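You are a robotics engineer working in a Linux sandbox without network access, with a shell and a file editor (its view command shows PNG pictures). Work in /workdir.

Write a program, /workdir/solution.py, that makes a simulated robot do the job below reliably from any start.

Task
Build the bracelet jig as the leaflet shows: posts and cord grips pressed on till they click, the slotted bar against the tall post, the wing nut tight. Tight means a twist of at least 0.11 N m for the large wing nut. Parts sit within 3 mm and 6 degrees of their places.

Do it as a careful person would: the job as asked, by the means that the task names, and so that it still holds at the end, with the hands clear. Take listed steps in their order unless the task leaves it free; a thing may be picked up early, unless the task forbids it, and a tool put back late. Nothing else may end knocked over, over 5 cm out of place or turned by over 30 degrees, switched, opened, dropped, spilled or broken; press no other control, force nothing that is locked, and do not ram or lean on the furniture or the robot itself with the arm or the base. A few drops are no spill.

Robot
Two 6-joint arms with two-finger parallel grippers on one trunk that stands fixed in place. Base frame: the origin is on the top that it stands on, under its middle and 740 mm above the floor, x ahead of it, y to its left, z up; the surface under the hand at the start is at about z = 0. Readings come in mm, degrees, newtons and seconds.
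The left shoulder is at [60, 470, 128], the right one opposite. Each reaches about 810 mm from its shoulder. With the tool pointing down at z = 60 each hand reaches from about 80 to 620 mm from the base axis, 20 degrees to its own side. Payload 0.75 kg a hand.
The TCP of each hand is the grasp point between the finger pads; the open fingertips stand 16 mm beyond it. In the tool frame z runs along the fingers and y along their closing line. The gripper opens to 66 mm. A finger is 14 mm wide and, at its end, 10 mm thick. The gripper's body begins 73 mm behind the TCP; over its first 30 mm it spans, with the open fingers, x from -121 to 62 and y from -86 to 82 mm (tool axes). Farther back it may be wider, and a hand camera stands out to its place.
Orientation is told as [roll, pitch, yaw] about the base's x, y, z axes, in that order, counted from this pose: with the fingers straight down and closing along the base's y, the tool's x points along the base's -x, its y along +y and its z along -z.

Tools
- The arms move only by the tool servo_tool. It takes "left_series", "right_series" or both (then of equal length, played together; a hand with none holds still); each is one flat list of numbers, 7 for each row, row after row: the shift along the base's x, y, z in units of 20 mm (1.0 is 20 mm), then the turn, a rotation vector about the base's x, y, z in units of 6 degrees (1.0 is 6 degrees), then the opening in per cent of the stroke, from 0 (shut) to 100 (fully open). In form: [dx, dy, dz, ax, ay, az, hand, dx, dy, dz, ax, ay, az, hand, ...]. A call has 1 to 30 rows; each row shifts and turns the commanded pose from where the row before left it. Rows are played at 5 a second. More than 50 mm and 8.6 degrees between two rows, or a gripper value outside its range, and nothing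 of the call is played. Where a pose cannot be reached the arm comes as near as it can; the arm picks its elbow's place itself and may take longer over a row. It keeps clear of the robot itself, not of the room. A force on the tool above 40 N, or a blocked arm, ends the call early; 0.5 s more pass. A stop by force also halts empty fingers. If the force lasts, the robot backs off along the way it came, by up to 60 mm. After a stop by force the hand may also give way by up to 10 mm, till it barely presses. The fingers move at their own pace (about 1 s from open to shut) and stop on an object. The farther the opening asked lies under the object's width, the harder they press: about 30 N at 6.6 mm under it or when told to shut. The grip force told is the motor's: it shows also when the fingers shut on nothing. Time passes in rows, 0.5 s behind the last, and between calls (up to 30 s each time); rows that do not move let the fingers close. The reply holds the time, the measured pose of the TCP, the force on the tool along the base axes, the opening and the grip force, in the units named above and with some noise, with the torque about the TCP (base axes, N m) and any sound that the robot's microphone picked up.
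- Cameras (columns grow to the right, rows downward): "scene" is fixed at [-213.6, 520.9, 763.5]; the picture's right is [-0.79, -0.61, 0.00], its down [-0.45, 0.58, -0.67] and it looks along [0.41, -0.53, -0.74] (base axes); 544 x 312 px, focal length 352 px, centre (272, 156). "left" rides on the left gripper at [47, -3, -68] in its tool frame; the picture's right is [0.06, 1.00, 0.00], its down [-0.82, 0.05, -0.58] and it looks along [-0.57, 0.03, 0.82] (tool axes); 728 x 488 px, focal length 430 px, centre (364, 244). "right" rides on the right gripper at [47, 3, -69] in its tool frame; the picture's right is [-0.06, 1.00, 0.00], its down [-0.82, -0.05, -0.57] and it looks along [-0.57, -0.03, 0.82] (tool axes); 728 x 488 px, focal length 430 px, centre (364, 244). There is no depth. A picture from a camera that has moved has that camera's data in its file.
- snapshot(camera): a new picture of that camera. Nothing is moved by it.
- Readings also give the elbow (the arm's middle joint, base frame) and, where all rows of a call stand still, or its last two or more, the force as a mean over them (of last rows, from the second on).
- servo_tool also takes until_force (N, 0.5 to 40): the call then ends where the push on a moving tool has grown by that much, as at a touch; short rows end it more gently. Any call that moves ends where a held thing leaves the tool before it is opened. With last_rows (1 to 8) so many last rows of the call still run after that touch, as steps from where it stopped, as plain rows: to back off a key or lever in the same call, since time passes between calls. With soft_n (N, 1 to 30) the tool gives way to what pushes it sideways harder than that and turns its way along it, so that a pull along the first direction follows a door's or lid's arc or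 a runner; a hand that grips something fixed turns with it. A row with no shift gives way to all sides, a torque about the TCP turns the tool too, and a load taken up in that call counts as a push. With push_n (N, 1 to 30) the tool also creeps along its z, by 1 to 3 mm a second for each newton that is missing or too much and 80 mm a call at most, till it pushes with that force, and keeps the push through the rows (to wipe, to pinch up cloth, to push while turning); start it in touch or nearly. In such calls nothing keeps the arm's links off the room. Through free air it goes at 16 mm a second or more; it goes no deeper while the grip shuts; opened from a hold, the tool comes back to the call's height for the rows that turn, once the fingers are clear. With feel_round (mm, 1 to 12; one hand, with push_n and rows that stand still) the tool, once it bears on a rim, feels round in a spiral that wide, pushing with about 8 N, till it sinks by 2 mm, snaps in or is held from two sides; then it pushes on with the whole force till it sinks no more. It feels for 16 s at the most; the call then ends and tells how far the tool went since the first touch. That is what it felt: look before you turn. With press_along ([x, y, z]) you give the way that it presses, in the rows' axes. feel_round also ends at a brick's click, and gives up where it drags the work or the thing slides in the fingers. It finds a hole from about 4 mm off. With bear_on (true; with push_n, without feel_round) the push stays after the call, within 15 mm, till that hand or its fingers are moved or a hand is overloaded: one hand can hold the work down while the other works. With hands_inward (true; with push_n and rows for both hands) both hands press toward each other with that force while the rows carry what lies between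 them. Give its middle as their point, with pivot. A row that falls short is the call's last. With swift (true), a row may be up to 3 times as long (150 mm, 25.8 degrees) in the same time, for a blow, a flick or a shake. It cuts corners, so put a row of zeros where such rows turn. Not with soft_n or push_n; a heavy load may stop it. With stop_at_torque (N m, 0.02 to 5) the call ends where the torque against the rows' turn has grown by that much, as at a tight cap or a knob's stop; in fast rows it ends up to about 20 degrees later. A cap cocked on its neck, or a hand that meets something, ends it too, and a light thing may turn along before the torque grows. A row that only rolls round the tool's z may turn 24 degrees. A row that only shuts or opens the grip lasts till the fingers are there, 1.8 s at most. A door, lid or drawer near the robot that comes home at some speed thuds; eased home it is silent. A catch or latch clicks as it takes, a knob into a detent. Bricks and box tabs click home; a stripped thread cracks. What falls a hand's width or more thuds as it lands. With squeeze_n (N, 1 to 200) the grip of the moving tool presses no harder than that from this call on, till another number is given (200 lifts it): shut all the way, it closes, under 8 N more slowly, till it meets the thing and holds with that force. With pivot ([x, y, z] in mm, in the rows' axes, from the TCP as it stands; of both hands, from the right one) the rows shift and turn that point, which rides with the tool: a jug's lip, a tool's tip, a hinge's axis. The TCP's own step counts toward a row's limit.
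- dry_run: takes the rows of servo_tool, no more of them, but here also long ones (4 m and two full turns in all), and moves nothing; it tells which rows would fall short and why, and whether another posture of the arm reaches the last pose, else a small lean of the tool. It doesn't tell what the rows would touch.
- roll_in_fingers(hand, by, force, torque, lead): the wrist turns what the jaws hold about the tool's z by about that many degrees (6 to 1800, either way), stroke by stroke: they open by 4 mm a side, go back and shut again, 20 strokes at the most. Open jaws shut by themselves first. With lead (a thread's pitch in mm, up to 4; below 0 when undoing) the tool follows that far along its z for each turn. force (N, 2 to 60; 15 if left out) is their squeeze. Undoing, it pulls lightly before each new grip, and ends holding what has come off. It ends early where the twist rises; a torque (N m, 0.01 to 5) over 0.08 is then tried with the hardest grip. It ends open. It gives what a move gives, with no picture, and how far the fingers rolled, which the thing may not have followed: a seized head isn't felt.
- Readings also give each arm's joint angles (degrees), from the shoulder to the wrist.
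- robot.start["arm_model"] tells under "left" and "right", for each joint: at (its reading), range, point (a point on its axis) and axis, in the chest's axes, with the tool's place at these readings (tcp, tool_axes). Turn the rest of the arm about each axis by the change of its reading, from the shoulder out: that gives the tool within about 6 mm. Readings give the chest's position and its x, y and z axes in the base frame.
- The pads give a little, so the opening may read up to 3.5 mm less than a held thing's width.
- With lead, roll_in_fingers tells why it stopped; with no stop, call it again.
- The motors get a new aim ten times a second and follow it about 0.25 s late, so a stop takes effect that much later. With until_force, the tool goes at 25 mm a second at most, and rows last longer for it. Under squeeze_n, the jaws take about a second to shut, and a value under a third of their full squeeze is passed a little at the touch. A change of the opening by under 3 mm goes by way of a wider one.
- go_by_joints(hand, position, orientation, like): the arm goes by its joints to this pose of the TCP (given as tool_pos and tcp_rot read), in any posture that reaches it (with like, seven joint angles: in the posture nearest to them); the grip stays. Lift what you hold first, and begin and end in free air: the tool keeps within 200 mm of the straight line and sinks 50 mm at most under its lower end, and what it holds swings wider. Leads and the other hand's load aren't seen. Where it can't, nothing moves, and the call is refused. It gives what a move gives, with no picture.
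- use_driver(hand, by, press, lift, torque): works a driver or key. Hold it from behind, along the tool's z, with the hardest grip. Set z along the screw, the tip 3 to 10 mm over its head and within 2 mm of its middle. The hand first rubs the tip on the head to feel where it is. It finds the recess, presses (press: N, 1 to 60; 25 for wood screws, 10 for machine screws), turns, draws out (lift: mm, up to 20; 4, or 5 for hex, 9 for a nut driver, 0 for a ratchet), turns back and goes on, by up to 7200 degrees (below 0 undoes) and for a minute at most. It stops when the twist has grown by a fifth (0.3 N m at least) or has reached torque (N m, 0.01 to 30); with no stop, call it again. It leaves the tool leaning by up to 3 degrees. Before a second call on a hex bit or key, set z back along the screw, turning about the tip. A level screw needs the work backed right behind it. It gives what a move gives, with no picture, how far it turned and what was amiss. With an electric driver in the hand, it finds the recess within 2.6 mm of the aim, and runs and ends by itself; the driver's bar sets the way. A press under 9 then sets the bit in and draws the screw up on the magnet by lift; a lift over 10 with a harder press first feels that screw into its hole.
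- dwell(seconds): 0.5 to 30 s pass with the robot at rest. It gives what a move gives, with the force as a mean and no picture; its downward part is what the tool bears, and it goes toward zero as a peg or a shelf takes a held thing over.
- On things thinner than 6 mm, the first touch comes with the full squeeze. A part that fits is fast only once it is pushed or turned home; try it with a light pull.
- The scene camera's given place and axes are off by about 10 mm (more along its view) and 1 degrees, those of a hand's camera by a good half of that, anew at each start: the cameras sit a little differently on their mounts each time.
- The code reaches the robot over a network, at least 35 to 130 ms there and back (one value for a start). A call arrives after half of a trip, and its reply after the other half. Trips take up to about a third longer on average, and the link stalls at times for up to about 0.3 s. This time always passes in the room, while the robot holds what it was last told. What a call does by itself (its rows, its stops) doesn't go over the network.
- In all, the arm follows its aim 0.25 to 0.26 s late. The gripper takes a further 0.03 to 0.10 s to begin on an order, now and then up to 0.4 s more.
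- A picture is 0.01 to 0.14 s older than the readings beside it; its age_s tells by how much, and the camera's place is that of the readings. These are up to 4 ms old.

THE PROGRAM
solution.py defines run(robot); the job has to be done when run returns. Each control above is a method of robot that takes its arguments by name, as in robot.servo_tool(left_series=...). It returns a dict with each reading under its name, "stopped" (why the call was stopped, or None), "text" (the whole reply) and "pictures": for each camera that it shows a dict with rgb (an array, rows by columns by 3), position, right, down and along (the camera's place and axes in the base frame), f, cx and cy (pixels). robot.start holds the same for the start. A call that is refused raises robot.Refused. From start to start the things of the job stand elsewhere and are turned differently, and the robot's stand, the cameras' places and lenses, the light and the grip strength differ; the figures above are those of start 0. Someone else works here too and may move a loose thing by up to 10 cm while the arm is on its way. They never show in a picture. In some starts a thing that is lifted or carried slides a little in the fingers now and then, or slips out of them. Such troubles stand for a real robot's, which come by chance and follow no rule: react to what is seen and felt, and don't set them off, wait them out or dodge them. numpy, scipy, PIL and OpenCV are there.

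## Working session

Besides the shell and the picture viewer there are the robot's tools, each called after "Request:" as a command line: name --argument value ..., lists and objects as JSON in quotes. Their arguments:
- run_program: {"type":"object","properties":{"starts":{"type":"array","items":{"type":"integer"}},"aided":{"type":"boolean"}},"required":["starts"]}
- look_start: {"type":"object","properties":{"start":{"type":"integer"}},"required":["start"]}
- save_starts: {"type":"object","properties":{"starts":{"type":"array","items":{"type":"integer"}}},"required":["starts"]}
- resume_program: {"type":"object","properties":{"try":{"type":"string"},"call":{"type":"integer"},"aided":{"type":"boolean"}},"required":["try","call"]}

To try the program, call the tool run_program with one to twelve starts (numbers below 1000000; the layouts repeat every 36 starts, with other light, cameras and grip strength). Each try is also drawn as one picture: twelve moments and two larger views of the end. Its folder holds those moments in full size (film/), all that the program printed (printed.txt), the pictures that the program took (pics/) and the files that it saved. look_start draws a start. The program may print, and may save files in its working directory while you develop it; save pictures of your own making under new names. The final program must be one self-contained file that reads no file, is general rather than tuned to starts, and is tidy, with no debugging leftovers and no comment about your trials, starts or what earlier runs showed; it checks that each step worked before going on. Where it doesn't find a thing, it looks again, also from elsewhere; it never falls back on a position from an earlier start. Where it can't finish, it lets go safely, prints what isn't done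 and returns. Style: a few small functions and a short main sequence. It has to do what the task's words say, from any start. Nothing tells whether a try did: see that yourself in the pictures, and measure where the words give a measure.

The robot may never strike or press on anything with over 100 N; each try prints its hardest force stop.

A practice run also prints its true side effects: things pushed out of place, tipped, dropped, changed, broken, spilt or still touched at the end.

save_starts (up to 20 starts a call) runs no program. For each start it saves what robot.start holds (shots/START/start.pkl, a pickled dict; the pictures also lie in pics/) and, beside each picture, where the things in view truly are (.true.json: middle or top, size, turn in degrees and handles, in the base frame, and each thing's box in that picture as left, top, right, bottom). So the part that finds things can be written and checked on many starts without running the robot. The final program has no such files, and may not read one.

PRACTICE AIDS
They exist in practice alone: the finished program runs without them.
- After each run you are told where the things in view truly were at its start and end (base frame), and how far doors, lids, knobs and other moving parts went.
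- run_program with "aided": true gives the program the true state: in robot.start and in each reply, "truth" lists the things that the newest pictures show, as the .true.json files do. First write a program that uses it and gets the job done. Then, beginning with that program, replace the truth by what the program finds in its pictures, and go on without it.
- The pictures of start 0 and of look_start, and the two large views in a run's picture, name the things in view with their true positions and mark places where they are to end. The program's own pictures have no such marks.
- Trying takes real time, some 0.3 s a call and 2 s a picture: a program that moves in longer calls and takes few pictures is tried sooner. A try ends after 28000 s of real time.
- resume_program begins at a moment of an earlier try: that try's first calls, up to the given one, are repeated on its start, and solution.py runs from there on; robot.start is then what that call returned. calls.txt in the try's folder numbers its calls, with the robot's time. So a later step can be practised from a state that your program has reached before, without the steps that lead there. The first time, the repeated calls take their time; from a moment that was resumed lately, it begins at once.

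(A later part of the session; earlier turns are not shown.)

```bash
cd /workdir; cat dev/src/c_view.py dev/src/d_search.py
```

```text
def ramp(x, lo, hi):
    return np.clip((x - lo) / (hi - lo), 0, 1)


def bluest(picture):
    """The table's colour: it is the bluest thing in sight."""
    pixels = picture["rgb"][::4, ::4].reshape(-1, 3).astype(float)
    pixels = pixels[pixels.min(1) > 60]
    blue = pixels[:, 2] / pixels[:, 0]
    return np.median(pixels[blue >= np.quantile(blue, 0.9) * 0.96], axis=0)


def told_pose(picture):
    m = pose(picture["position"])
    m[:3, :3] = Rotation.from_matrix(np.c_[picture["right"], picture["down"], picture["along"]]).as_matrix()
    return m


class View:
    """One picture of a hand's camera, with how well each pixel's colour fits each material."""

    def __init__(self, arm, picture):
        self.arm, self.joints, self.held, self.fingers = arm, arm.joints, arm.held, fingers(round(arm.width))
        self.rgb, self.table_colour = picture["rgb"].astype(np.float32), arm.table_colour
        self.f, self.centre = picture["f"], np.array([picture["cx"], picture["cy"]]) - 0.5
        r, g, b = cv2.split(np.log((cv2.GaussianBlur(self.rgb, (0, 0), 0.6) + 6) / (self.table_colour + 6)))
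        warm, pink, light = r - b, r - g, (r + g + b) / 3
        grey = ramp(light, -0.3, -0.55) * ramp(warm, 0.03, 0.12) * ramp(warm, 0.42, 0.3)
        dark = np.maximum(grey, ramp(light, -0.65, -1.0) * ramp(warm, 0.55, 0.4)) * ramp(np.abs(pink), 0.45, 0.3)
        red, green = ramp(pink - 0.5 * (g - b), 0.4, 0.65), ramp(g - np.maximum(r, b), 0.15, 0.35)
        wood = ramp(warm, 0.18, 0.34) * (1 - dark) * (1 - red) * (1 - green)
        table = np.clip(1 - wood - dark - red - green, 0, 1)
        self.fits = np.dstack([table, wood, wood, red, green, dark, 1 - red - green, dark]).astype(np.float32)

    def camera(self):
        return self.arm.camera(self.joints)

    def project(self, p):
        return p[..., :2] / np.maximum(p[..., 2:], 1) * self.f + self.centre

    def rays(self, uv):
        return np.c_[(uv - self.centre) / self.f, np.ones(len(uv))]

    def ground(self, uv, height):
        """Where the pixels' rays meet a level plane."""
        camera = self.camera()
        rays = self.rays(uv) @ camera[:3, :3].T
        return camera[:2, 3] + rays[:, :2] * (camera[2, 3] - height) / np.maximum(-rays[:, 2:], 0.01)

    def inside(self, uv, margin=2):
        return ((uv > margin) & (uv < np.array(self.rgb.shape[1::-1]) - 1 - margin)).all(-1)

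    def mask(self, bodies, margin):
        """1 where the bodies (shape, pose in the camera's frame) cover the picture."""
        image = np.zeros(self.rgb.shape[:2], np.float32)
        for shape, m in bodies:
            for _, corners in shape.solids:
                corners = apply(m, corners)
                if corners[:, 2].min() > 1:
                    cv2.fillConvexPoly(image, cv2.convexHull(self.project(corners).round().astype(np.int32)), 1)
        return cv2.dilate(image, np.ones((2 * margin + 1, 2 * margin + 1)))

    def inland(self):
        """How many pixels away the table's colour is."""
        return cv2.distanceTransform((self.fits[..., TABLE] < 0.5).astype(np.uint8), cv2.DIST_L2, 3)

    def colour_of(self, shape):
        """How much each pixel looks like the shape; bare steel is told by its small lights and shades."""
        materials = set(shape.material)
        if materials != {STEEL}:
            return self.fits[..., list(materials - {STEEL, BEECH} or materials)].sum(2)
        grey = self.rgb.mean(2).astype(np.uint8)
        spots = cv2.GaussianBlur(np.abs(np.log((grey + 6.0) / (cv2.medianBlur(grey, 61) + 6.0))), (0, 0), 1.2)
        large = cv2.dilate((self.inland() > 22).astype(np.uint8), np.ones((57, 57)))
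        return ramp(spots, 0.08, 0.3).astype(np.float32) * self.fits[..., STEEL] * (1 - large)


def sample(image, uv):
    uv = uv.astype(np.float32)
    return cv2.remap(image, uv[..., 0], uv[..., 1], cv2.INTER_LINEAR, borderMode=cv2.BORDER_REPLICATE)


def visible_edges(view, shape, m, others):
    """The shape's edge points that the camera sees: index, pixel, pixel step along the edge, material on each side."""
    p = apply(m, shape.point)
    front1, front2 = (((n @ m[:3, :3].T) * p).sum(1) < 0 for n in (shape.n1, shape.n2))
    sharp = (shape.n1 * shape.n2).sum(1) < 0.88
    uv = view.project(p)
    i = np.flatnonzero(((front1 != front2) | (front1 & sharp)) & view.inside(uv) & (p[:, 2] > 20))
    step = view.project(p[i] + shape.along[i] @ m[:3, :3].T) - uv[i]
    across = unit(step[:, ::-1] * [1, -1])
    seen = cast([(shape, m), *others], view.rays(np.vstack([uv[i], uv[i] - 1.5 * across, uv[i] + 1.5 * across])))
    depth, material, normal = (np.split(a, 3) for a in seen)
    alike = (material[1] == material[2]) & (((normal[1] * normal[2]).sum(1) > 0.9) | (material[1] == FINGER))
    keep = (depth[0] > p[i, 2] - 0.5) & (np.minimum(depth[1], depth[2]) > p[i, 2] * 0.9) & ~alike
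    return i[keep], uv[i][keep], step[keep], np.c_[material[1], material[2]][keep]


def edge_strength(view, uv, step, sides, reach):
    """For each edge point, how much the picture looks like that edge at each pixel offset across it."""
    across = unit(step[:, ::-1] * [1, -1])
    line = uv[:, None] + np.arange(-reach - 2, reach + 3)[:, None] * across[:, None]
    colour = sum(sample(view.rgb, line + k * step[:, None]) for k in (-0.4, -0.2, 0, 0.2, 0.4)) / 5
    slope = np.linalg.norm(colour[:, 3:-1] - colour[:, 1:-3], axis=2)
    slope /= np.sqrt(colour[:, 2:-2].mean(2) + 20) * 0.12 * np.sqrt(view.table_colour.mean() / 170)
    u, v = np.clip(line.round().astype(int), 0, np.array(view.rgb.shape[1::-1]) - 1).transpose(2, 0, 1)
    near, far = (view.fits[v, u, sides[:, k, None]] for k in (0, 1))
    tinted = (sides != STEEL).all(1)[:, None]
    near, far = (np.where((sides[:, k, None] == TABLE) & tinted, 1 - other, own)
                 for k, own, other in ((0, near, far), (1, far, near)))
    return slope / (slope + 30) * (0.1 + near[:, :-4] * far[:, 4:]) * view.inside(line[:, 2:-2], 0), across


def peaks(strength):
    """Offsets (to a fraction of a pixel) and heights of the local maxima in each row."""
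    a, b, c = strength[:, :-2], strength[:, 1:-1], strength[:, 2:]
    top = (b > a) & (b >= c)
    offset = np.arange(b.shape[1]) - b.shape[1] // 2 + top * 0.5 * (a - c) / np.minimum(a - 2 * b + c, -1e-9)
    return offset, b * top


def pixel_rates(view, m, points, across):
    """How far each point moves across its edge in the picture for each of the six ways to nudge the pose."""
    p = apply(m, points)
    way = view.f / p[:, 2:] * np.c_[across, -(across * p[:, :2]).sum(1) / p[:, 2]] @ m[:3, :3]
    return np.c_[way, np.radians(np.cross(points, way))]


def fit(view, shape, m, prior, doubt, others=(), reaches=(14, 7, 4)):
    """Moves the pose m (in the camera's frame) till the shape's edges lie on the picture's.

    doubt is the covariance of the prior pose. Gives the pose, the share of edge points that found an edge,
    and the information that the picture holds about the pose.
    """
    stiff = inv(doubt)
    for reach in reaches:
        i, uv, step, sides = visible_edges(view, shape, m, others)
        if len(i) < 8:
            return m, 0.0, 0 * stiff
        strength, across = edge_strength(view, uv, step, sides, reach)
        offset, height = peaks(strength)
        length = np.minimum(np.linalg.norm(step, axis=1), 8) / 25
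        for width in np.geomspace(reach / 2, max(reach / 6, 0.7), 5):
            miss = offset - ((view.project(apply(m, shape.point[i])) - uv) * across).sum(1)[:, None]
            odds = height ** 2 * np.exp(-0.5 * (miss / width) ** 2)
            found = odds.sum(1) / (odds.sum(1) + 0.01)
            pull = (odds * miss).sum(1) / (odds.sum(1) + 1e-9)
            rates = pixel_rates(view, m, shape.point[i], across)
            weighted = rates.T * (length * found / min(width, 1.5) ** 2)
            sure = weighted @ rates
            m = nudge(m, np.linalg.solve(sure + stiff, weighted @ pull - stiff @ gap(prior, m)))
    return m, float(np.average(found, weights=length)), sure


def outline_contrast(view, own, hidden, shape, lie, places, width):
    """For many places (x, y, yaw) at once: how much more the part's colour shows inside its outline than outside."""
    size = np.linalg.norm(shape.along, axis=1)
    i = np.searchsorted(np.cumsum(size), np.linspace(0.002, 0.998, 130) * size.sum())
    point, n1, n2 = apply(lie, shape.point[i]), shape.n1[i] @ lie[:3, :3].T, shape.n2[i] @ lie[:3, :3].T
    m = np.tile(np.eye(4), (len(places), 1, 1))
    c, s = np.cos(np.radians(places[:, 2])), np.sin(np.radians(places[:, 2]))
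    m[:, 0, 0], m[:, 0, 1], m[:, 1, 0], m[:, 1, 1], m[:, :2, 3] = c, -s, s, c, places[:, :2]
    m = inv(view.camera()) @ m
    eyes = -np.einsum("hji,hj->hi", m[:, :3, :3], m[:, :3, 3])
    outline = (eyes @ n1.T > (point * n1).sum(1)) != (eyes @ n2.T > (point * n2).sum(1))
    m, shown, value = m[:, :3].astype(np.float32), outline.astype(np.float32), 0
    for sign in (1, -1):
        probe = np.c_[point - sign * width * unit(n1 + n2), np.ones(len(i))].astype(np.float32)
        uv = view.project((m @ probe.T).transpose(0, 2, 1))
        shown *= view.inside(uv) * (1 - sample(hidden, uv))
        value = value + sign * sample(own, uv)
    return (value * shown).sum(1) / (0.7 * shown.sum(1) + 0.3 * outline.sum(1))


def search(maps, shape, lie, places, keep):
    """The best few (score, pose) for a part that rests in a given way, starting from seed places (x, y, yaw).

    maps holds, for each view to be used: the view, where it shows the part's colour, and where it is hidden.
    """
    rng = np.random.default_rng(0)
    extent = np.ptp(shape.point, axis=0).max()
    width = min(7, extent / 8)
    for count in (40, 20, 10, keep):
        score = sum(outline_contrast(*each, shape, lie, places, width) for each in maps)
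        best = []
        for _ in range(count):
            best.append((score.max(), *places[score.argmax()]))
            d = places - best[-1][1:]
            apart = np.hypot(np.hypot(d[:, 0], d[:, 1]), np.radians((d[:, 2] + 90) % 180 - 90) * extent / 2)
            score[apart < (1.5 * width if count > keep else extent / 4)] = -1
        places = np.array(best)[:, 1:]
        jitter = rng.normal(size=(400 // count, count, 3)) * width * [0.8, 0.8, 100 / extent]
        places, width = np.vstack([places, *(places + jitter)]), max(width * 0.7, 2)
    return [(score, flat(x, y, 0, yaw) @ lie) for score, x, y, yaw in best]


def seed_places(view, own, hidden, height, extent):
    """Places (x, y, yaw) under the pixels that have a part's colour and lie near the table's colour."""
    v, u = np.nonzero(((own > 0.5) & (hidden < 0.5) & (view.inland() < 45))[::2, ::2])
    ground = view.ground(2.0 * np.c_[u, v], height)
    ground = ground[np.abs(ground).max(1) < 520]
    ground = ground[np.unique(ground // min(10, extent / 7) @ [1, 1000], return_index=True)[1]]
    ground = ground[::len(ground) // 900 + 1]
    yaws = np.arange(0, 180, 15 if extent > 80 else 30)
    return np.c_[np.repeat(ground, len(yaws), 0), np.tile(yaws, len(ground))]


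def agreement(view, shape, m, others):
    """How well the picture's colours match the part's (the worst of its materials), and how much of it shows."""
    uv = np.clip(view.project(apply(m, shape.point)), -100, 2 * view.centre + 100)
    grid = np.stack(np.meshgrid(*np.linspace(uv.min(0), uv.max(0), 30).T), -1).reshape(-1, 2)
    depth, material, _ = cast([(shape, m)], view.rays(grid))
    grid, depth, material = (a[np.isfinite(depth)] for a in (grid, depth, material))
    shown = view.inside(grid) & (cast(others, view.rays(grid))[0] > depth)
    u, v = grid[shown].round().astype(int).T
    match = view.fits[v, u, material[shown]]
    scores = [match[material[shown] == k].mean() for k in set(material[shown]) if (material[shown] == k).sum() > 12]
    return min(scores, default=0), shown.sum() / max(len(shown), 1)
```

```bash
cd /workdir; cat dev/src/e_reach.py dev/src/f_arm.py
```

```text
DOWN = np.diag([-1.0, 1, -1, 1])
SIDES = {"left": 1, "right": -1}
LINKS = [(0, 0, 0), (0, 0, 0), (60, 0, 300), (300, 0, 0), (0, 0, 0), (0, 0, 0)]
AXES = np.eye(3)[[2, 1, 1, 0, 1, 0]]
WRIST = pose((199.7, 0, 0), (0, -90, 0)) @ DOWN
STIFFNESS = np.array([2.0, 3.6, 5.7, 1.2, 2.0, 1.2])
SAG = np.array([0, 1.3, 1.7, 5, 5, 0])
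PINCH = (3, 0, 10)
LOW, HIGH = np.array([(-170, -98, -56, -100, 20, -167), (170, 64, 82, 100, 120, 167)])


def shoulder(side):
    return np.array([60, 470 * SIDES[side], 128.0])


def chain(side, joints):
    """The frames of the six joints and of the tool."""
    frames = [pose(shoulder(side))]
    for link, axis, angle in zip(LINKS, AXES, joints):
        frames.append(frames[-1] @ pose(link, axis * angle))
    return frames[1:] + [frames[-1] @ WRIST]


def joints_for(side, tools):
    """Joint angles, elbow up, for one tool pose or many; the arm is stretched where it cannot reach."""
    wrist = tools @ inv(WRIST)
    x, y, z = np.moveaxis(wrist[..., :3, 3] - shoulder(side), -1, 0)
    upper, fore, crook = np.hypot(60, 300), 300, np.arctan2(60, 300)
    span = np.minimum(np.sqrt(x * x + y * y + z * z), upper + fore - 0.01)
    swing = np.arctan2(y, x)
    lift = np.arctan2(np.hypot(x, y), z) - np.arccos((upper ** 2 + span ** 2 - fore ** 2) / (2 * upper * span)) - crook
    bend = np.pi / 2 - np.arccos((upper ** 2 + fore ** 2 - span ** 2) / (2 * upper * fore)) + crook
    w = Rotation.from_euler("ZY", np.stack([swing, lift + bend], -1)).inv().as_matrix() @ wrist[..., :3, :3]
    return np.degrees(np.stack([swing, lift, bend, np.arctan2(w[..., 1, 0], -w[..., 2, 0]),
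                                np.arccos(np.clip(w[..., 0, 0], -1, 1)), np.arctan2(w[..., 0, 1], w[..., 0, 2])], -1))


def strain(side, tools, offsets=0):
    """How awkward tool poses are for an arm: 0 when easy, infinite beyond its reach."""
    joints = joints_for(side, tools) - offsets
    room = np.minimum(joints - LOW, HIGH - joints)
    cost = (np.maximum(1 - room / [10, 10, 30, 10, 15, 15], 0) ** 2) @ [1, 1, 3, 1, 1, 1]
    return np.where(room.min(-1) < 0, np.inf, cost)


def levers(side, joints, point=pose(PINCH)):
    """How a point of the tool moves (mm) for a degree of each joint."""
    *frames, tool = chain(side, joints)
    return np.radians([np.cross(f[:3, :3] @ axis, (tool @ point - f)[:3, 3]) for f, axis in zip(frames, AXES)])


def dead_band(side, joints):
    """How far each joint's aim can go either way before friction lets it follow (somewhat less, to be safe)."""
    reach = np.hypot(*(chain(side, joints)[-1][:3, 3] - shoulder(side))[:2])
    return np.array([0.07, 0.0015 * reach, 0.27, 0.07, 0.17, 0.1])


def hand_spheres(opening):
    """Spheres (x, y, z, radius) in the tool's frame that cover the fingers and the gripper's body."""
    finger = np.array([(3.8, 3, 10, 6), (2.5, 6, -3, 10), (1, 10, -22, 16), (-2, 18, -46, 22)]) + [0, opening / 2, 0, 0]
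    body = [(0, y, -100, 32) for y in (-56, -20, 20, 56)]
    body += [(44, 0, -82, 20), (-55, 0, -115, 28), (-92, 0, -108, 36), (0, 0, -150, 42), (0, 0, -205, 42)]
    return np.vstack([finger, finger * [1, -1, 1, 1], body])


class Trouble(Exception):
    """A step did not go as planned."""


class Arm:
    """One arm. Poses are true ones, in the base frame; the joints' offsets and the skew lead to them from the readings."""

    def __init__(self, robot, side):
        self.robot, self.side = robot, side
        self.opening, self.held, self.grip, self.table_colour = 66, None, None, None
        self.offsets, self.skew, self.slack, self.push = np.zeros(6), np.eye(4), np.zeros(6), 0
        self.note(robot.start)
        self.aim = self.aim_for(self.joints)
        self.hand_eye = inv(told_pose(robot.start["pictures"][side])) @ chain(side, self.joints)[-1]

    def note(self, reply):
        self.reply, self.width = reply, reply[self.side + "_grip_width"]
        reading = pose(reply[self.side + "_tool_pos"])
        reading[:3, :3] = Rotation.from_euler("xyz", reply[self.side + "_tcp_rot"], degrees=True).as_matrix()
        self.joints = joints_for(self.side, reading @ DOWN)

    def tool(self, joints=None):
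        return chain(self.side, (self.joints if joints is None else joints) + self.offsets)[-1] @ self.skew

    def camera(self, joints=None):
        return self.tool(joints) @ inv(self.hand_eye)

    def joints_at(self, tool):
        return joints_for(self.side, tool @ inv(self.skew)) - self.offsets

    def aim_for(self, joints):
        """Where the soft joints must be aimed to stand there against friction, their weight and the push."""
        return joints + self.slack - np.degrees(levers(self.side, joints)[:, 2]) * (self.push / STIFFNESS - SAG) / 1000

    def send(self, aims, **options):
        """Aims the joints at one set of angles after the other. False if the move was cut short."""
        knots = [chain(self.side, aim)[-1] for aim in [self.aim, *aims]]
        path = knots[:1] + [m for pair in zip(knots, knots[1:]) for m in line(*pair, 48, 8.4)]
        rows = [[*(b - a)[:3, 3] / 20, *turn_of(b @ inv(a)) / 6, self.opening / 0.66] for a, b in zip(path, path[1:])]
        for first in range(0, len(rows), 30):
            series = np.ravel(rows[first:first + 30]).tolist()
            self.note(self.robot.servo_tool(**{self.side + "_series": series}, **options))
            if self.reply["stopped"] or "short by" in self.reply["text"]:
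                if "as far along" in self.reply["text"]:
                    self.aim = np.r_[self.aim[:5], self.joints[5]]
                else:
                    self.aim, self.push = self.joints, 0
                return False
        self.aim = aims[-1]
        return True

    def play(self, tools, push=0):
        """Moves through these poses, one a row, while the downward push (N) goes over to the given one."""
        joints, aims = self.joints, []
        error = np.clip(self.aim - self.aim_for(joints), -0.8, 0.8)
        for tool, self.push in zip(tools, np.linspace(self.push, push, len(tools) + 1)[1:]):
            before, joints = joints, self.joints_at(tool)
            band = dead_band(self.side, joints)
            self.slack = np.clip(self.slack + 5 * (joints - before), -band, band)
            aims.append(self.aim_for(joints) + error)
        return self.send(aims)

    def slide(self, goal, pace=20, **options):
        """Moves in a straight line, at most pace mm a row."""
        return self.play(line(self.tool(), goal, pace), **options)

    def bear(self, push):
        """Pushes down on what is under the hand; with no push, the joints are left to stand by their friction."""
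        self.push, self.slack = push, np.zeros(6)
        return self.send(np.linspace(self.aim, self.aim_for(self.joints), 4)[1:])

    def roll(self, angle, **options):
        """Turns the last joint alone."""
        return self.send(self.aim + np.linspace(0, np.eye(6)[5] * angle, int(abs(angle) / 8) + 2)[1:], **options)

    def settle(self, goal, point=pose(PINCH), sideways=0.7, height=2.5):
        """Corrects till a point of the tool is near enough its goal; small misses are left to the lightest joints."""
        for _ in range(8):
            miss = ((goal - self.tool()) @ point)[:3, 3]
            if abs(miss[2]) > height or np.hypot(*miss[:2]) > 4 or np.abs(gap(self.tool(), goal)[3:]).max() > 1.3:
                moved = self.slide(goal)
            elif np.hypot(*miss[:2]) > sideways:
                joints = self.joints.copy()
                joints[[0, 4]] += np.linalg.solve(levers(self.side, joints, point)[[0, 4], :2].T, miss[:2])
                moved = self.play([self.tool(joints)])
            else:
                return
            if not moved:
                raise Trouble(f"the {self.side} arm was stopped")

    def set_fingers(self, opening, **options):
        self.opening = opening
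        self.send([self.aim], **options)

    def snapshot(self):
        return self.robot.snapshot(camera=self.side)["pictures"][self.side]

    def find_fingers(self, view):
        """Learns how the camera sits on the gripper from where the fingers show in its picture."""
        doubt = spread(8, 8, 8, 0.6, 0.6, 0.6)
        m, support, _ = fit(view, view.fingers, self.hand_eye, self.hand_eye, doubt, reaches=(60, 40, 25, 14, 7, 4))
        trace("fingers", self.side, support, gap(self.hand_eye, m))  #dev
        if support > 0.85:
            self.hand_eye = m
        return support > 0.85
```

```bash
cd /workdir; cat dev/src/g_world.py dev/src/h_plan.py
```

```text
ARM_DOUBT = spread(*[2.8] * 6, 0.6, 0.6, 0.6, 0.6, 0.6, 0.6)
CAMERA_WOBBLE = spread(0.3, 0.3, 0.3, 0.15, 0.15, 0.15)
MODEL_DOUBT = spread(0.3, 0.3, 0.3, 0.4, 0.4, 0.4)
Sighting = collections.namedtuple("Sighting", "score shown view m sure")


def level_doubt(m, shift, turn, lift=0.0, tilt=0.0):
    """Covariance, in a pose's own axes, of shifts and turns along the table and of lifts and tilts out of it."""
    axes = np.kron(np.eye(2), m[:3, :3].T)
    return axes @ spread(shift, shift, lift, tilt, tilt, turn) @ axes.T


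class Stay:
    """A part for as long as it lies still, with the sightings of it."""

    def __init__(self, m, shift):
        self.first = self.m = m
        self.stiff = inv(level_doubt(m, shift, shift / 2, 0.2, 0.2))
        self.sightings = []


class World:
    """Where the parts are and how far the arms' readings are off, fitted together to all sightings."""

    def __init__(self, arms):
        self.arms, self.shapes = arms, dict(SHAPES)
        self.stays, self.now = [], {}
        self.put("robot", np.eye(4))

    def place(self, name):
        return self.now[name].m

    def put(self, name, m, shift=60):
        """Takes a part to have come to rest at about this pose."""
        self.stays = [stay for stay in self.stays if len(stay.sightings) > 1 or stay in self.now.values()]
        self.now[name] = Stay(m, shift)
        self.stays.append(self.now[name])
        self.adjust()

    def rates(self, arm, joints, m, stay=None):
        """How a pose, as the camera sees it, changes with the unknowns."""
        frames = chain(arm.side, joints + arm.offsets)
        moves = np.c_[np.array([carried(f)[:, 3:] @ a for f, a in zip(frames, AXES)]).T, carried(frames[-1] @ arm.skew)]
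        rates = np.zeros((6, 24 + 6 * len(self.stays)))
        rates[:, 12 * self.arms.index(arm):][:, :12] = -carried(inv(m)) @ moves
        if stay:
            rates[:, 24 + 6 * self.stays.index(stay):][:, :6] = np.eye(6)
        return rates

    def adjust(self):
        """One robust least-squares step, in which sightings from near an arm's present posture count most."""
        normal = block_diag(*[inv(ARM_DOUBT)] * 2, *[stay.stiff for stay in self.stays])
        pull = -normal @ np.concatenate([*[np.r_[arm.offsets, gap(np.eye(4), arm.skew)] for arm in self.arms],
                                         *[gap(stay.first, stay.m) for stay in self.stays]])
        for stay in self.stays:
            for arm, joints, m, weight, fresh in stay.sightings:
                miss, rates = gap(inv(arm.camera(joints)) @ stay.m, m), self.rates(arm, joints, stay.m, stay)
                weight = weight / (1 + min(np.sum(np.square(joints - arm.joints)[:5]) / 200, 6))
                weight = weight / (1 + (not fresh) * miss @ weight @ miss / 15)
                normal, pull = normal + rates.T @ weight @ rates, pull + rates.T @ weight @ miss
        self.cover = inv(normal)
        step = (self.cover @ pull).reshape(-1, 6)
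        for arm, offsets, skew in zip(self.arms, step[0:4:2], step[1:4:2]):
            arm.offsets, arm.skew = arm.offsets + offsets, nudge(arm.skew, skew)
        for stay, x in zip(self.stays, step[4:]):
            stay.m = nudge(stay.m, x)

    def doubt(self, view, m, stay=None):
        rates, wobble = self.rates(view.arm, view.joints, m, stay), carried(inv(m) @ view.camera())
        return rates @ self.cover @ rates.T + 4 * wobble @ CAMERA_WOBBLE @ wobble.T

    def learn(self, name, seen):
        wobble = carried(inv(seen.m))
        weight = inv(inv(seen.sure + 1e-5 * np.eye(6)) + wobble @ CAMERA_WOBBLE @ wobble.T + MODEL_DOUBT)
        sightings = self.now[name].sightings
        sightings.append([seen.view.arm, seen.view.joints, seen.m, weight, True])
        self.adjust()
        sightings[-1][-1] = False
        self.adjust()

    def others(self, view, *names):
        """Whatever else may show in a view, as (shape, pose in the camera's frame)."""
        eye = inv(view.camera())
        bodies = [(self.shapes[other], eye @ self.place(other)) for other in self.now if other not in names]
        bodies = [(shape, m) for shape, m in bodies if view.inside(view.project(apply(m, shape.point[::5]))).any()]
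        if view.held and view.held not in names:
            bodies.append((SHAPES[view.held], view.arm.hand_eye @ view.arm.grip))
        return bodies + [(view.fingers, view.arm.hand_eye)]

    def maps(self, name, view):
        """A view, where it shows a part's colour, and where other things are in the way."""
        others = self.others(view, name, "rest" if name == "washer" else None)
        return view, view.colour_of(self.shapes[name]), view.mask(others, 8 if name == "wing nut" else 2)

    def sight(self, name, view, start, prior, doubt):
        """Fits a part to a view, from a pose near the one it has."""
        shape, eye, others = self.shapes[name], inv(view.camera()), self.others(view, name)
        m, support, sure = fit(view, shape, eye @ start, eye @ prior, doubt, others)
        colour, shown = agreement(view, shape, m, others)
        return Sighting(support * min(1, colour / 0.6), shown, view, m, sure)

    def track(self, name, view):
        """Sights a part about where it is taken to be. None if it is out of view."""
        shape, m = self.shapes[name], self.place(name)
        if np.abs(visible_edges(view, shape, inv(view.camera()) @ m, self.others(view, name))[2]).sum() < 130:
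            return None
        doubt = self.doubt(view, m, self.now[name]) + level_doubt(m, 2, 2, 0.3, 0.3)
        seen = self.sight(name, view, m, m, doubt)
        if seen.score < 0.9:
            shift = np.sqrt(np.trace(doubt[:3, :3]))
            places = np.random.default_rng(0).normal(size=(600, 3)) * [min(shift, 20), min(shift, 20), 5] + [*m[:2, 3], 0]
            lie = pose([*-m[:2, 3], 0]) @ m
            start = search([self.maps(name, view)], shape, lie, places, 1)[0][1]
            seen = max(seen, self.sight(name, view, start, m, doubt), key=lambda s: s.score)
        return seen

    def find(self, name, views, lies=(np.eye(4),)):
        """Searches whole views for a part that rests in one of the given ways."""
        shape, hits = self.shapes[name], []
        self.now.pop(name, None)
        for maps, lie in itertools.product([self.maps(name, view) for view in views], lies):
            points = apply(lie, shape.point)
            places = seed_places(*maps, points[:, 2].mean(), np.ptp(points, axis=0).max())
            if len(places):
                hits += [(score, maps[0], m) for score, m in search([maps], shape, lie, places, 2)]
        tries = []
        for score, view, m in sorted(hits, key=lambda hit: -hit[0])[:6]:
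            for m in (m, flat(*m[:2, 3], 0, 180) @ pose([*-m[:2, 3], 0]) @ m)[:1 + (name in ("base", "bar", "rest"))]:
                tries.append((self.sight(name, view, m, m, self.doubt(view, m) + level_doubt(m, 8, 15, 0.3, 0.5)), m))
                trace("  try", name, views.index(view), score, m[:2, 3], tries[-1][0][:2])  #dev
        seen, m = max(tries, key=lambda t: t[0].score * (0.7 + 0.3 * t[0].shown), default=(None, None))
        if not seen or seen.score < 0.72 or seen.shown < 0.45:
            return False
        self.put(name, m)
        self.learn(name, seen)
        for view in sorted(views, key=lambda v: v.arm is not seen.view.arm):
            again = view is not seen.view and self.track(name, view)
            if again and again.score > 0.8:
                self.learn(name, again)
        return True

    def find_leaflet(self, views):
        """Finds the leaflet's stand ahead of the robot, by its lower edges, to keep the hands off it."""
        places = box(range(370, 600, 12), range(-330, 331, 30), range(-114, -65, 6))
        maps = [self.maps("leaflet", view) for view in views if view.camera()[0, 2] > 0]
        score, m = search(maps, self.shapes["leaflet"], np.eye(4), places, 1)[0]
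        trace("leaflet", score, m[:2, 3], yaw_of(m))  #dev
        self.put("leaflet", m)


Grasp = collections.namedtuple("Grasp", "tool width")
Option = collections.namedtuple("Option", "cost arm grasp goal")
HOLDS = {"base": [((0, 0, 22), 0, 42)], "bar": [((x, 0, 9.5), 0, 42) for x in (8, -12)],
         "tall post": [((0, 0, 46), 90, 18), ((0, 0, 46), 0, 42)], "short post": [((0, 0, 35), 90, 18), ((0, 0, 35), 0, 42)],
         "red grip": [((0, 0, 11), 90, 24.4)], "green grip": [((0, 0, 11), 90, 24.4)],
         "washer": [((0, 0, 3.5), yaw, 22) for yaw in range(0, 180, 20)], "wing nut": [((0, 0, 8), 0, 13)]}
GRASPS = {name: [Grasp(pose(at, (0, 0, yaw + flip)) @ pose(turn=(0, lean, 0)) @ DOWN @ inv(pose(PINCH)), width)
                 for at, yaw, width in holds for flip in (0, 180) for lean in range(-20, 21, 10)]
          for name, holds in HOLDS.items()}


def lifted(m, height):
    return pose((0, 0, height)) @ m


def clearance(world, tools, spheres, *spared):
    """For each tool pose, the least gap between spheres that ride with the tool and the things on the table."""
    centres = (spheres[:, :3] @ np.swapaxes(tools[:, :3, :3], 1, 2) + tools[:, None, :3, 3]).reshape(-1, 3)
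    least = np.full(len(centres), np.inf)
    for name in set(world.now) - set(spared):
        local = apply(inv(world.place(name)), centres).T
        for q in world.shapes[name].hulls:
            least = np.minimum(least, (q[:, :3] @ local + q[:, 3:]).max(0))
    return (least.reshape(len(tools), -1) - spheres[:, 3]).min(1)


def grasp_costs(world, arm, name, places, *spared):
    """How hard it is to hold a part at each of many places (rows) with each of its grasps (columns)."""
    costs = []
    for grasp in GRASPS[name]:
        tools = places @ grasp.tool
        cost = strain(arm.side, tools, arm.offsets) + strain(arm.side, lifted(tools, 50), arm.offsets)
        cost += ((180 - tilt_of(tools)) / 25) ** 2
        near = np.isfinite(cost)
        if near.any():
            room = clearance(world, tools[near], hand_spheres(min(grasp.width + 16, 66)), name, *spared)
            cost[near] += np.where(room < 0, np.inf, np.maximum(2 - room / 10, 0) ** 2)
        costs.append(cost)
    return np.transpose(costs)


def best_option(world, name, goals, *spared):
    """The arm, grasp and goal with which a part is best taken from where it is to one of the goals."""
    options = []
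    for arm in world.arms:
        cost = grasp_costs(world, arm, name, np.array([world.place(name), *goals]), *spared)
        cost = cost[0] + cost[1:]
        i, k = np.unravel_index(cost.argmin(), cost.shape)
        options.append(Option(cost[i, k], arm, GRASPS[name][k], i))
    return min(options, key=lambda option: option.cost)


def swing(arm, start, goal):
    """Poses along which the joints turn evenly."""
    a, b = joints_for(arm.side, start), joints_for(arm.side, goal)
    knots = [chain(arm.side, a + (b - a) * t)[-1] for t in np.linspace(0, 1, int(np.abs(b - a).max() / 5) + 2)]
    return [m for pair in zip(knots, knots[1:]) for m in line(*pair, 30)]


def travel(world, arm, goal):
    """Goes up, over and down to a pose, no higher than it takes to clear everything."""
    spheres = hand_spheres(max(arm.width, arm.opening))
    if arm.held:
        corners = apply(arm.grip, SHAPES[arm.held].point[::7])
        spheres = np.vstack([spheres, np.c_[corners, np.full(len(corners), 2)]])
    start, routes = arm.tool(), []
    for height in np.arange(min(start[2, 3], goal[2, 3]), 300, 20):
        up, over = (lifted(m, max(height - m[2, 3], 0)) for m in (start, goal))
        if not routes or np.isfinite(strain(arm.side, np.array([up, over]), arm.offsets)).all():
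            across = swing(arm, up, over)
            room = min(clearance(world, np.array(across), spheres).min(), 18)
            routes.append((room, line(start, up) + across + line(over, goal)))
            if room == 18:
                break
    room, route = max(routes, key=lambda r: r[0])
    trace("travel", arm.side, goal[:3, 3], room)  #dev
    if room < 3 or not arm.play(route):
        raise Trouble(f"the {arm.side} arm could not get to {goal[:3, 3].round()}")


def park(world, arm):
    home = flat(260, 470 * SIDES[arm.side], 240) @ DOWN
    if np.linalg.norm(gap(arm.tool(), home)[:3]) > 70:
        travel(world, arm, home)
```

```bash
cd /workdir; cat dev/src/i_steps.py dev/hooks.py dev/exp4.py
```

```text
SEATS = {"tall post": flat(-95, 0, 29.8), "bar": flat(9, 0, 29.8), "washer": flat(42, 0, 40.6), "wing nut": flat(42, 0, 43.6),
         "short post": flat(95, 0, 40.6), "red grip": flat(-95, 0, 77.8), "green grip": flat(95, 0, 77.6)}
LOOKOUTS = (200, 65, 0, 20), (200, 340, 0, 20), (115, 300, -50, 10), (145, 205, 140, 10), (145, 35, 140, 10)
HALF_TURN = flat(0, 0, 0, 180)


def survey(world):
    views = []
    park(world, world.arms[1])
    for arm in world.arms:
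        side, shots = SIDES[arm.side], []
        for x, y, yaw, pitch in LOOKOUTS:
            arm.play(swing(arm, arm.tool(), flat(x, y * side, 240, yaw * side) @ pose(turn=(0, pitch, 0)) @ DOWN))
            shots.append((arm.joints, arm.snapshot()))
        arm.table_colour = np.median([bluest(picture) for _, picture in shots], axis=0)
        for arm.joints, picture in shots:
            views.append(View(arm, picture))
        any(arm.find_fingers(view) for view in views[-5:])
        park(world, arm)
    for name in ("bar", "base", "rest", "red grip", "green grip", "tall post", "short post", "washer", "wing nut"):
        if name == "wing nut":
            world.find_leaflet(views)
        ok = world.find(name, views, [pose((0, 0, 16 * (name == "washer")))])
        trace("found", name, ok and world.place(name)[:3, 3])  #dev


def look(world, arm, name):
    """Takes a picture, checks what the hand holds in it, and gives the pose of a part as that picture shows it."""
    view = View(arm, arm.snapshot())
    if arm.held:
        m, others = arm.hand_eye @ arm.grip, world.others(view, arm.held)
        doubt = carried(inv(arm.grip) @ pose(PINCH)) @ spread(2, 0.5, 2, 1, 4, 1.5) @ carried(inv(arm.grip) @ pose(PINCH)).T
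        m2, support, _ = fit(view, SHAPES[arm.held], m, m, doubt, others, (25, 14, 7, 4))
        trace("held", arm.held, support, gap(m, m2))  #dev
        arm.grip = inv(arm.hand_eye) @ m2
    seen = world.track(name, view)
    trace("look", name, seen and (np.array(seen[:2]), gap(inv(view.camera()) @ world.place(name), seen.m)))  #dev
    shot(world, view, name, seen)  #dev
    if seen and seen.score < 0.6:
        raise Trouble(f"the {name} is not where it was")
    if seen:
        world.learn(name, seen)
        trace("  left", gap(inv(view.camera()) @ world.place(name), seen.m))  #dev
    return world.place(name)


def pick(world, name, option):
    arm, grasp = option.arm, option.grasp
    for other in world.arms:
        if other is not arm:
            park(world, other)
    arm.opening = min(grasp.width + 16, 66)
    travel(world, arm, lifted(world.place(name) @ grasp.tool, 70))
    m = look(world, arm, name)
    arm.settle(lifted(m @ grasp.tool, 25), sideways=2, height=5)
    m = look(world, arm, name)
    ok = arm.settle(m @ grasp.tool, sideways=1, height=1.3)
    arm.set_fingers(0)
    trace("grip", ok, arm.width, gap(m @ grasp.tool, arm.tool()))  #dev
    arm.held, arm.grip = name, inv(arm.tool()) @ m
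    arm.grip[1, 3] = inv(grasp.tool)[1, 3]
    world.now.pop(name)
    arm.slide(lifted(arm.tool(), 25))


def line_up(world, arm, seat, height):
    """Brings the held part to a height over a seat told in the base's frame; gives the tool's pose for the seat."""
    over = lifted(world.place("base") @ seat @ inv(arm.grip), height + 20)
    if arm.held == "bar":
        over = min((over @ flat(0, y) for y in (-50, 50)), key=lambda m: strain(arm.side, m) - clearance(world, m[None], hand_spheres(42)) / 20)
    travel(world, arm, over)
    for _ in range(4):
        goal = look(world, arm, "base") @ seat @ inv(arm.grip)
        miss = gap(lifted(goal, height) @ arm.grip, arm.tool() @ arm.grip)
        trace("miss", miss)  #dev
        if np.hypot(*miss[:2]) < 0.9 and abs(miss[2]) < 3 and np.abs(miss[3:]).max() < 1.7:
            break
        if np.hypot(*miss[:2]) > 10:
            arm.slide(lifted(goal, height + 15))
        arm.settle(lifted(goal, height), arm.grip)
    return goal


def join(world, name, seat):
    base = world.shapes["base"]
    part = SHAPES[name]
    world.shapes["base"] = Shape(*base.solids, *[(kind, apply(seat, points)) for kind, points in part.solids],
                                 hulls=base.hulls + [q @ inv(seat) for q in part.hulls])
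    world.put("base", world.place("base"), 4)


def let_go(arm, width):
    arm.set_fingers(min(width + 14, 66))
    arm.held = None
    arm.slide(lifted(arm.tool(), 45))


def fetch(world, name, seats):
    option = best_option(world, name, [world.place("base") @ seat for seat in seats], "base")
    trace("option", name, option.cost, option.arm.side, option.grasp.width, tilt_of(option.grasp.tool))  #dev
    pick(world, name, option)
    return option.arm, seats[option.goal]


def press_on(world, name):
    arm, seat = fetch(world, name, [SEATS[name], SEATS[name] @ HALF_TURN])
    goal = line_up(world, arm, seat, 16)
    arm.slide(goal, pace=3)
    arm.play([goal] * 4, push=14)
    arm.play([arm.tool()] * 3)
    look(world, arm, "base")
    let_go(arm, arm.width)
    join(world, name, SEATS[name])
    look(world, arm, "base")
    checkpoint(world)  #dev


def lay_bar(world):
    arm, seat = fetch(world, "bar", [SEATS["bar"] @ flat(5, 0)])
    goal = line_up(world, arm, seat, 28)
    arm.slide(lifted(goal, 4), pace=3)
    goal = look(world, arm, "base") @ seat @ flat(-8, 0) @ inv(arm.grip)
    arm.slide(lifted(goal, 4), pace=2)
    arm.slide(lifted(goal, -1), pace=2)
    look(world, arm, "base")
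    let_go(arm, arm.width)
    join(world, "bar", SEATS["bar"])
    look(world, arm, "base")
    checkpoint(world)  #dev


def lay_washer(world):
    arm, seat = fetch(world, "washer", [SEATS["washer"] @ flat(0, 0, 0, yaw) for yaw in range(0, 360, 30)])
    goal = line_up(world, arm, seat, 17)
    arm.slide(lifted(goal, 4), pace=3)
    look(world, arm, "base")
    let_go(arm, arm.width)
    join(world, "washer", SEATS["washer"])
    look(world, arm, "base")
    checkpoint(world)  #dev
import pickle,os,time,json
class Spy:
    def __init__(s,r):
        s.r=r;s.start=r.start;s.Refused=r.Refused;s.log=[];s.out=open('trace.txt','w');s.truth=r.start.get('truth');s.n=0
    def __getattr__(s,name):
        def call(**k):
            rep=getattr(s.r,name)(**k);s.n+=1
            s.log.append((name,k,{**rep,'pictures':{c:{a:b for a,b in p.items() if a!='rgb'} for c,p in rep.get('pictures',{}).items()}}))
            if name=='snapshot': s.truth=rep.get('truth')
            else:
                ex=[x for x in rep['text'].split('\n') if not x.startswith(('left_','right_','chest','time','left joints','right joints','stops so','truth'))]
                sd='left' if 'left_series' in k or k.get('hand')=='left' else 'right'
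                if name!='dry_run':
                    ser=np.reshape(k.get(sd+'_series',[0]*7),(-1,7))
                    s.out.write(f"   #{s.n} {name[:5]} {sd[0]} n{len(ser)} d{(ser[:,:3].sum(0)*20).round(1)} {({a:b for a,b in k.items() if 'series' not in a}) or ''} -> {rep[sd+'_tool_pos']} {rep[sd+'_tcp_rot']} F{rep[sd+'_contact_force']} Tz{rep[sd+'_torque'][2]} w{rep[sd+'_grip_width']} {' | '.join(ex)}\n");s.out.flush()
            return rep
        return call
    def save(s): pickle.dump(s.log,open('calls.pkl','wb'))
SPY=[None]
def trace(*a):
    t=' '.join(str(np.round(x,2)) if isinstance(x,(np.ndarray,float,np.floating)) else str(x) for x in a)
    if SPY[0]: SPY[0].out.write(f'[{SPY[0].n}] '+t+'\n');SPY[0].out.flush()
    else: print(t)
np.set_printoptions(precision=2,suppress=True,linewidth=200)
def overlay(view,bodies,sc=2,crop=True,others=()):
    im=cv2.resize(view.rgb.astype('uint8'),None,fx=sc,fy=sc,interpolation=cv2.INTER_CUBIC);allp=[np.zeros((0,2))]
    for k,(s,m) in enumerate(bodies):
        i,uv,step,sides=visible_edges(view,s,m,[b for j,b in enumerate(bodies) if j!=k]+list(others))
        for a,d in zip(uv,step):
            p,q=((a-d*.25+.5)*sc-.5)*16,((a+d*.25+.5)*sc-.5)*16
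            cv2.line(im,tuple(p.astype(int).tolist()),tuple(q.astype(int).tolist()),[(255,0,255),(0,80,255),(0,255,255),(255,255,0)][k%4],1,cv2.LINE_AA,4)
        allp.append(uv)
    if crop and len(np.vstack(allp)):
        allp=np.vstack(allp)*sc;lo=np.maximum(allp.min(0)-25,0).astype(int);hi=(allp.max(0)+25).astype(int);im=im[lo[1]:hi[1],lo[0]:hi[0]]
    return im
def shot(world,view,name,seen):
    if not SPY[0]: return
    a=view.arm;B=[(world.shapes[name],seen.m if seen else inv(view.camera())@world.place(name))] if name in world.now else []
    if a.held and a.held!=name: B.append((SHAPES[a.held],a.hand_eye@a.grip))
    cv2.imwrite(f'o{SPY[0].n:03d}.jpg',overlay(view,B,1,False,[(view.fingers,a.hand_eye)])[...,::-1],[cv2.IMWRITE_JPEG_QUALITY,92])
    if SPY[0].truth: trace('   truth',' '.join(f"{t['name'][:12]}:{t['centre']}y{t['yaw']}t{t['tilt']}z{t['foot_top_z']}".replace('.0','').replace(' ','') for t in SPY[0].truth if any(k and (k.split()[-1] if 'post' not in k else k.split()[0]) in t['name'] for k in (name,a.held)) ))
def _st(o): return {k:v for k,v in o.__dict__.items() if k not in('robot','reply')}
def checkpoint(world):
    if not SPY[0]: return
    d=dict(shapes={k:v.__dict__ for k,v in world.shapes.items() if v is not SHAPES.get(k)},arms=[_st(a) for a in world.arms],
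      stays=[{**s.__dict__,'sightings':[[world.arms.index(x[0]),*x[1:]] for x in s.sightings]} for s in world.stays],now={k:world.stays.index(v) for k,v in world.now.items()},
      rest={k:v for k,v in world.__dict__.items() if k not in('shapes','arms','stays','now')},n=SPY[0].n,time=max(a.reply['time'] for a in world.arms))
    pickle.dump(d,open(f'ck{SPY[0].n:03d}.pkl','wb'));trace('CHECKPOINT',*[np.r_[a.offsets,gap(np.eye(4),a.skew)].round(1) for a in world.arms])
def restore(robot,f):
    d=pickle.load(open(f,'rb'));arms=[]
    for s in d['arms']:
        a=Arm.__new__(Arm);a.slack=np.zeros(6);a.push=0;a.__dict__.update(s);a.robot=robot;a.reply=robot.start;arms.append(a)
    w=World.__new__(World);w.__dict__.update(d['rest']);w.arms=arms;w.shapes=dict(SHAPES);w.stays=[]
    for k,v in d['shapes'].items(): w.shapes[k]=Shape.__new__(Shape);w.shapes[k].__dict__.update(v)
    for s in d['stays']:
        t=Stay.__new__(Stay);t.__dict__.update(s);t.sightings=[[arms[x[0]],*x[1:]] for x in s['sightings']];w.stays.append(t)
    w.now={k:w.stays[i] for k,i in d['now'].items()}
    if robot is SPY[0]: robot.n=d['n']
    return w
import glob
for f in sorted(glob.glob('/workdir/dev/src/*.py'))+['/workdir/dev/hooks.py']: exec(compile(open(f).read(),f,'exec'))
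def run(robot):
    robot=SPY[0]=Spy(robot);world=World([Arm(robot,s) for s in SIDES])
    survey(world);checkpoint(world);press_on(world,'tall post');lay_bar(world);lay_washer(world)
    GRASPS['wing nut']=[Grasp(pose((0,0,9),(0,0,f))@DOWN@inv(pose((0.5,0,10))),13) for f in (0,180)]
    arm,seat=fetch(world,'wing nut',[SEATS['wing nut']@flat(0,0,0,y) for y in range(0,360,30)])
    seat=seat@flat(0,0,0,arm.joints_at(world.place('base')@seat@inv(arm.grip))[5]+90)
    trace('j6',arm.joints_at(world.place('base')@seat@inv(arm.grip)),arm.grip[:3,3])
    goal=line_up(world,arm,seat,14);checkpoint(world)
    arm.slide(lifted(goal,7),pace=2)
    for k in range(24):
        arm.bear(10);ok=arm.roll(180,stop_at_torque=.15);trace('z',(arm.tool()@arm.grip)[:3,3],arm.joints)
        if not ok: break
        arm.bear(0);arm.set_fingers(46);arm.roll(-180)
        if k%3==0:
            arm.held=None;world.put('base',world.place('base'),10);look(world,arm,'base')
        arm.set_fingers(0);arm.held='wing nut'
    checkpoint(world);arm.bear(14)
    for k in range(25): arm.roll(3)
    arm.bear(0);arm.set_fingers(46);arm.held=None;arm.slide(lifted(arm.tool(),40));world.put('base',world.place('base'),10);look(world,arm,'base')
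```

```bash
cd /workdir; cat solution.py; cat dev/tr.sh dev/om.py dev/lay.py; ls runs | tail -30
```

```text
import glob
for f in sorted(glob.glob('/workdir/dev/src/*.py'))+['/workdir/dev/hooks.py']: exec(compile(open(f).read(),f,'exec'))
def run(robot):
    robot=SPY[0]=Spy(robot);world=restore(robot,'/workdir/runs/025_start10/ck027.pkl');n='tall post'
    arm,seat=fetch(world,n,[SEATS[n],SEATS[n]@HALF_TURN]);rng=np.random.default_rng(0)
    line_up(world,arm,seat,16)
    rel=lambda:gap(world.place('base')@SEATS[n],arm.tool()@arm.grip@inv(seat)@SEATS[n])
    for k in range(26):
        off=flat(*rng.uniform(-2,2,2)*(k>0))
        arm.settle(lifted(world.place('base')@off@seat@inv(arm.grip),16),arm.grip,sideways=1.2)
        look(world,arm,'base');a=rel()
        arm.slide(lifted(arm.tool(),6-a[2]),pace=2.5);b=rel();ok=b[2]<10
        if ok: world.put('base',world.place('base'),3);look(world,arm,'base')
        trace('TRY',ok,a,b[:3],rel() if ok else '')
        arm.slide(lifted(arm.tool(),19-b[2]),pace=4)
        if not ok: world.put('base',world.place('base'),3)
#!/bin/bash
# usage: tr.sh run from_call to_call [v]
d=$(ls -d /workdir/runs/$1* | tail -1); grep -v "  try" $d/trace.txt | sed -e 's/array(//g' -e 's/  */ /g' -e 's/\[ /[/g' -e 's/, / /g' -e 's/ servo//' | awk -v a=${2:-0} -v b=${3:-99999} -v v=$4 '{n=$1; gsub(/[^0-9]/,"",n); if(n+0>=a && n+0<=b && (v!="" || $1 !~ /^#/ || $0 ~ /heard|stop|short/)) print}' | cut -c1-260
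import sys,glob,cv2,numpy as np
exec(open('/workdir/dev/dv.py').read())
d=sorted(glob.glob(f'/workdir/runs/{sys.argv[1]}*'))[-1];sc=float(sys.argv[2]);fs=[f'{d}/o{int(n):03d}.jpg' for n in sys.argv[3:]] or sorted(glob.glob(d+'/o*.jpg'))
ims=[]
for f in fs:
    im=cv2.resize(cv2.imread(f)[...,::-1],None,fx=sc,fy=sc,interpolation=cv2.INTER_AREA);cv2.putText(im,f[-7:-4],(2,14),0,.5,(255,255,0));ims.append(im)
sheet(ims,W=min(1600,len(ims)*(ims[0].shape[1]+2)))
exec(open('/workdir/dev/dv.py').read())
LAY={}
for s in range(36):
    T={}
    for f in glob.glob(f'/workdir/shots/{s}/pics/*.true.json'):
        for t in json.load(open(f))['things']: T[t['name']+str(t['centre'])]=t
    P=truth_poses(T.values(),s);lf=[t for t in T.values() if 'leaflet' in t['name']]
    st=pickle.load(open(f'/workdir/shots/{s}/start.pkl','rb'))
    LAY[s]=(P,lf,st['left_tool_pos'],st['right_tool_pos'])
if __name__=='__main__':
  for s,(P,lf,l,r) in LAY.items():
    print(s,' '.join(f"{n[:2]}{'' if n[:2]!='ba' else n[2]}:{P[n][0,3]:.0f},{P[n][1,3]:.0f},{yaw_of(P[n]):.0f}" if n in P else n[:2]+':-' for n in ['base','tall post','bar','washer','wing nut','short post','red grip','green grip']),'L',lf and (lf[0]['centre'][:2],lf[0]['yaw']))
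011_start29
011_start7
012_start37
012_start39
012_start41
012_start43
012_start48
012_start51
012_start52
012_start57
012_start59
012_start65
012_start69
012_start71
013_start10
014_start10
014_start4
015_start10
016_start10
017_start10
018_start10
019_start10
020_start10
021_start10
022_start10
023_start10
024_start10
024_start7
025_start10
026_start10
```

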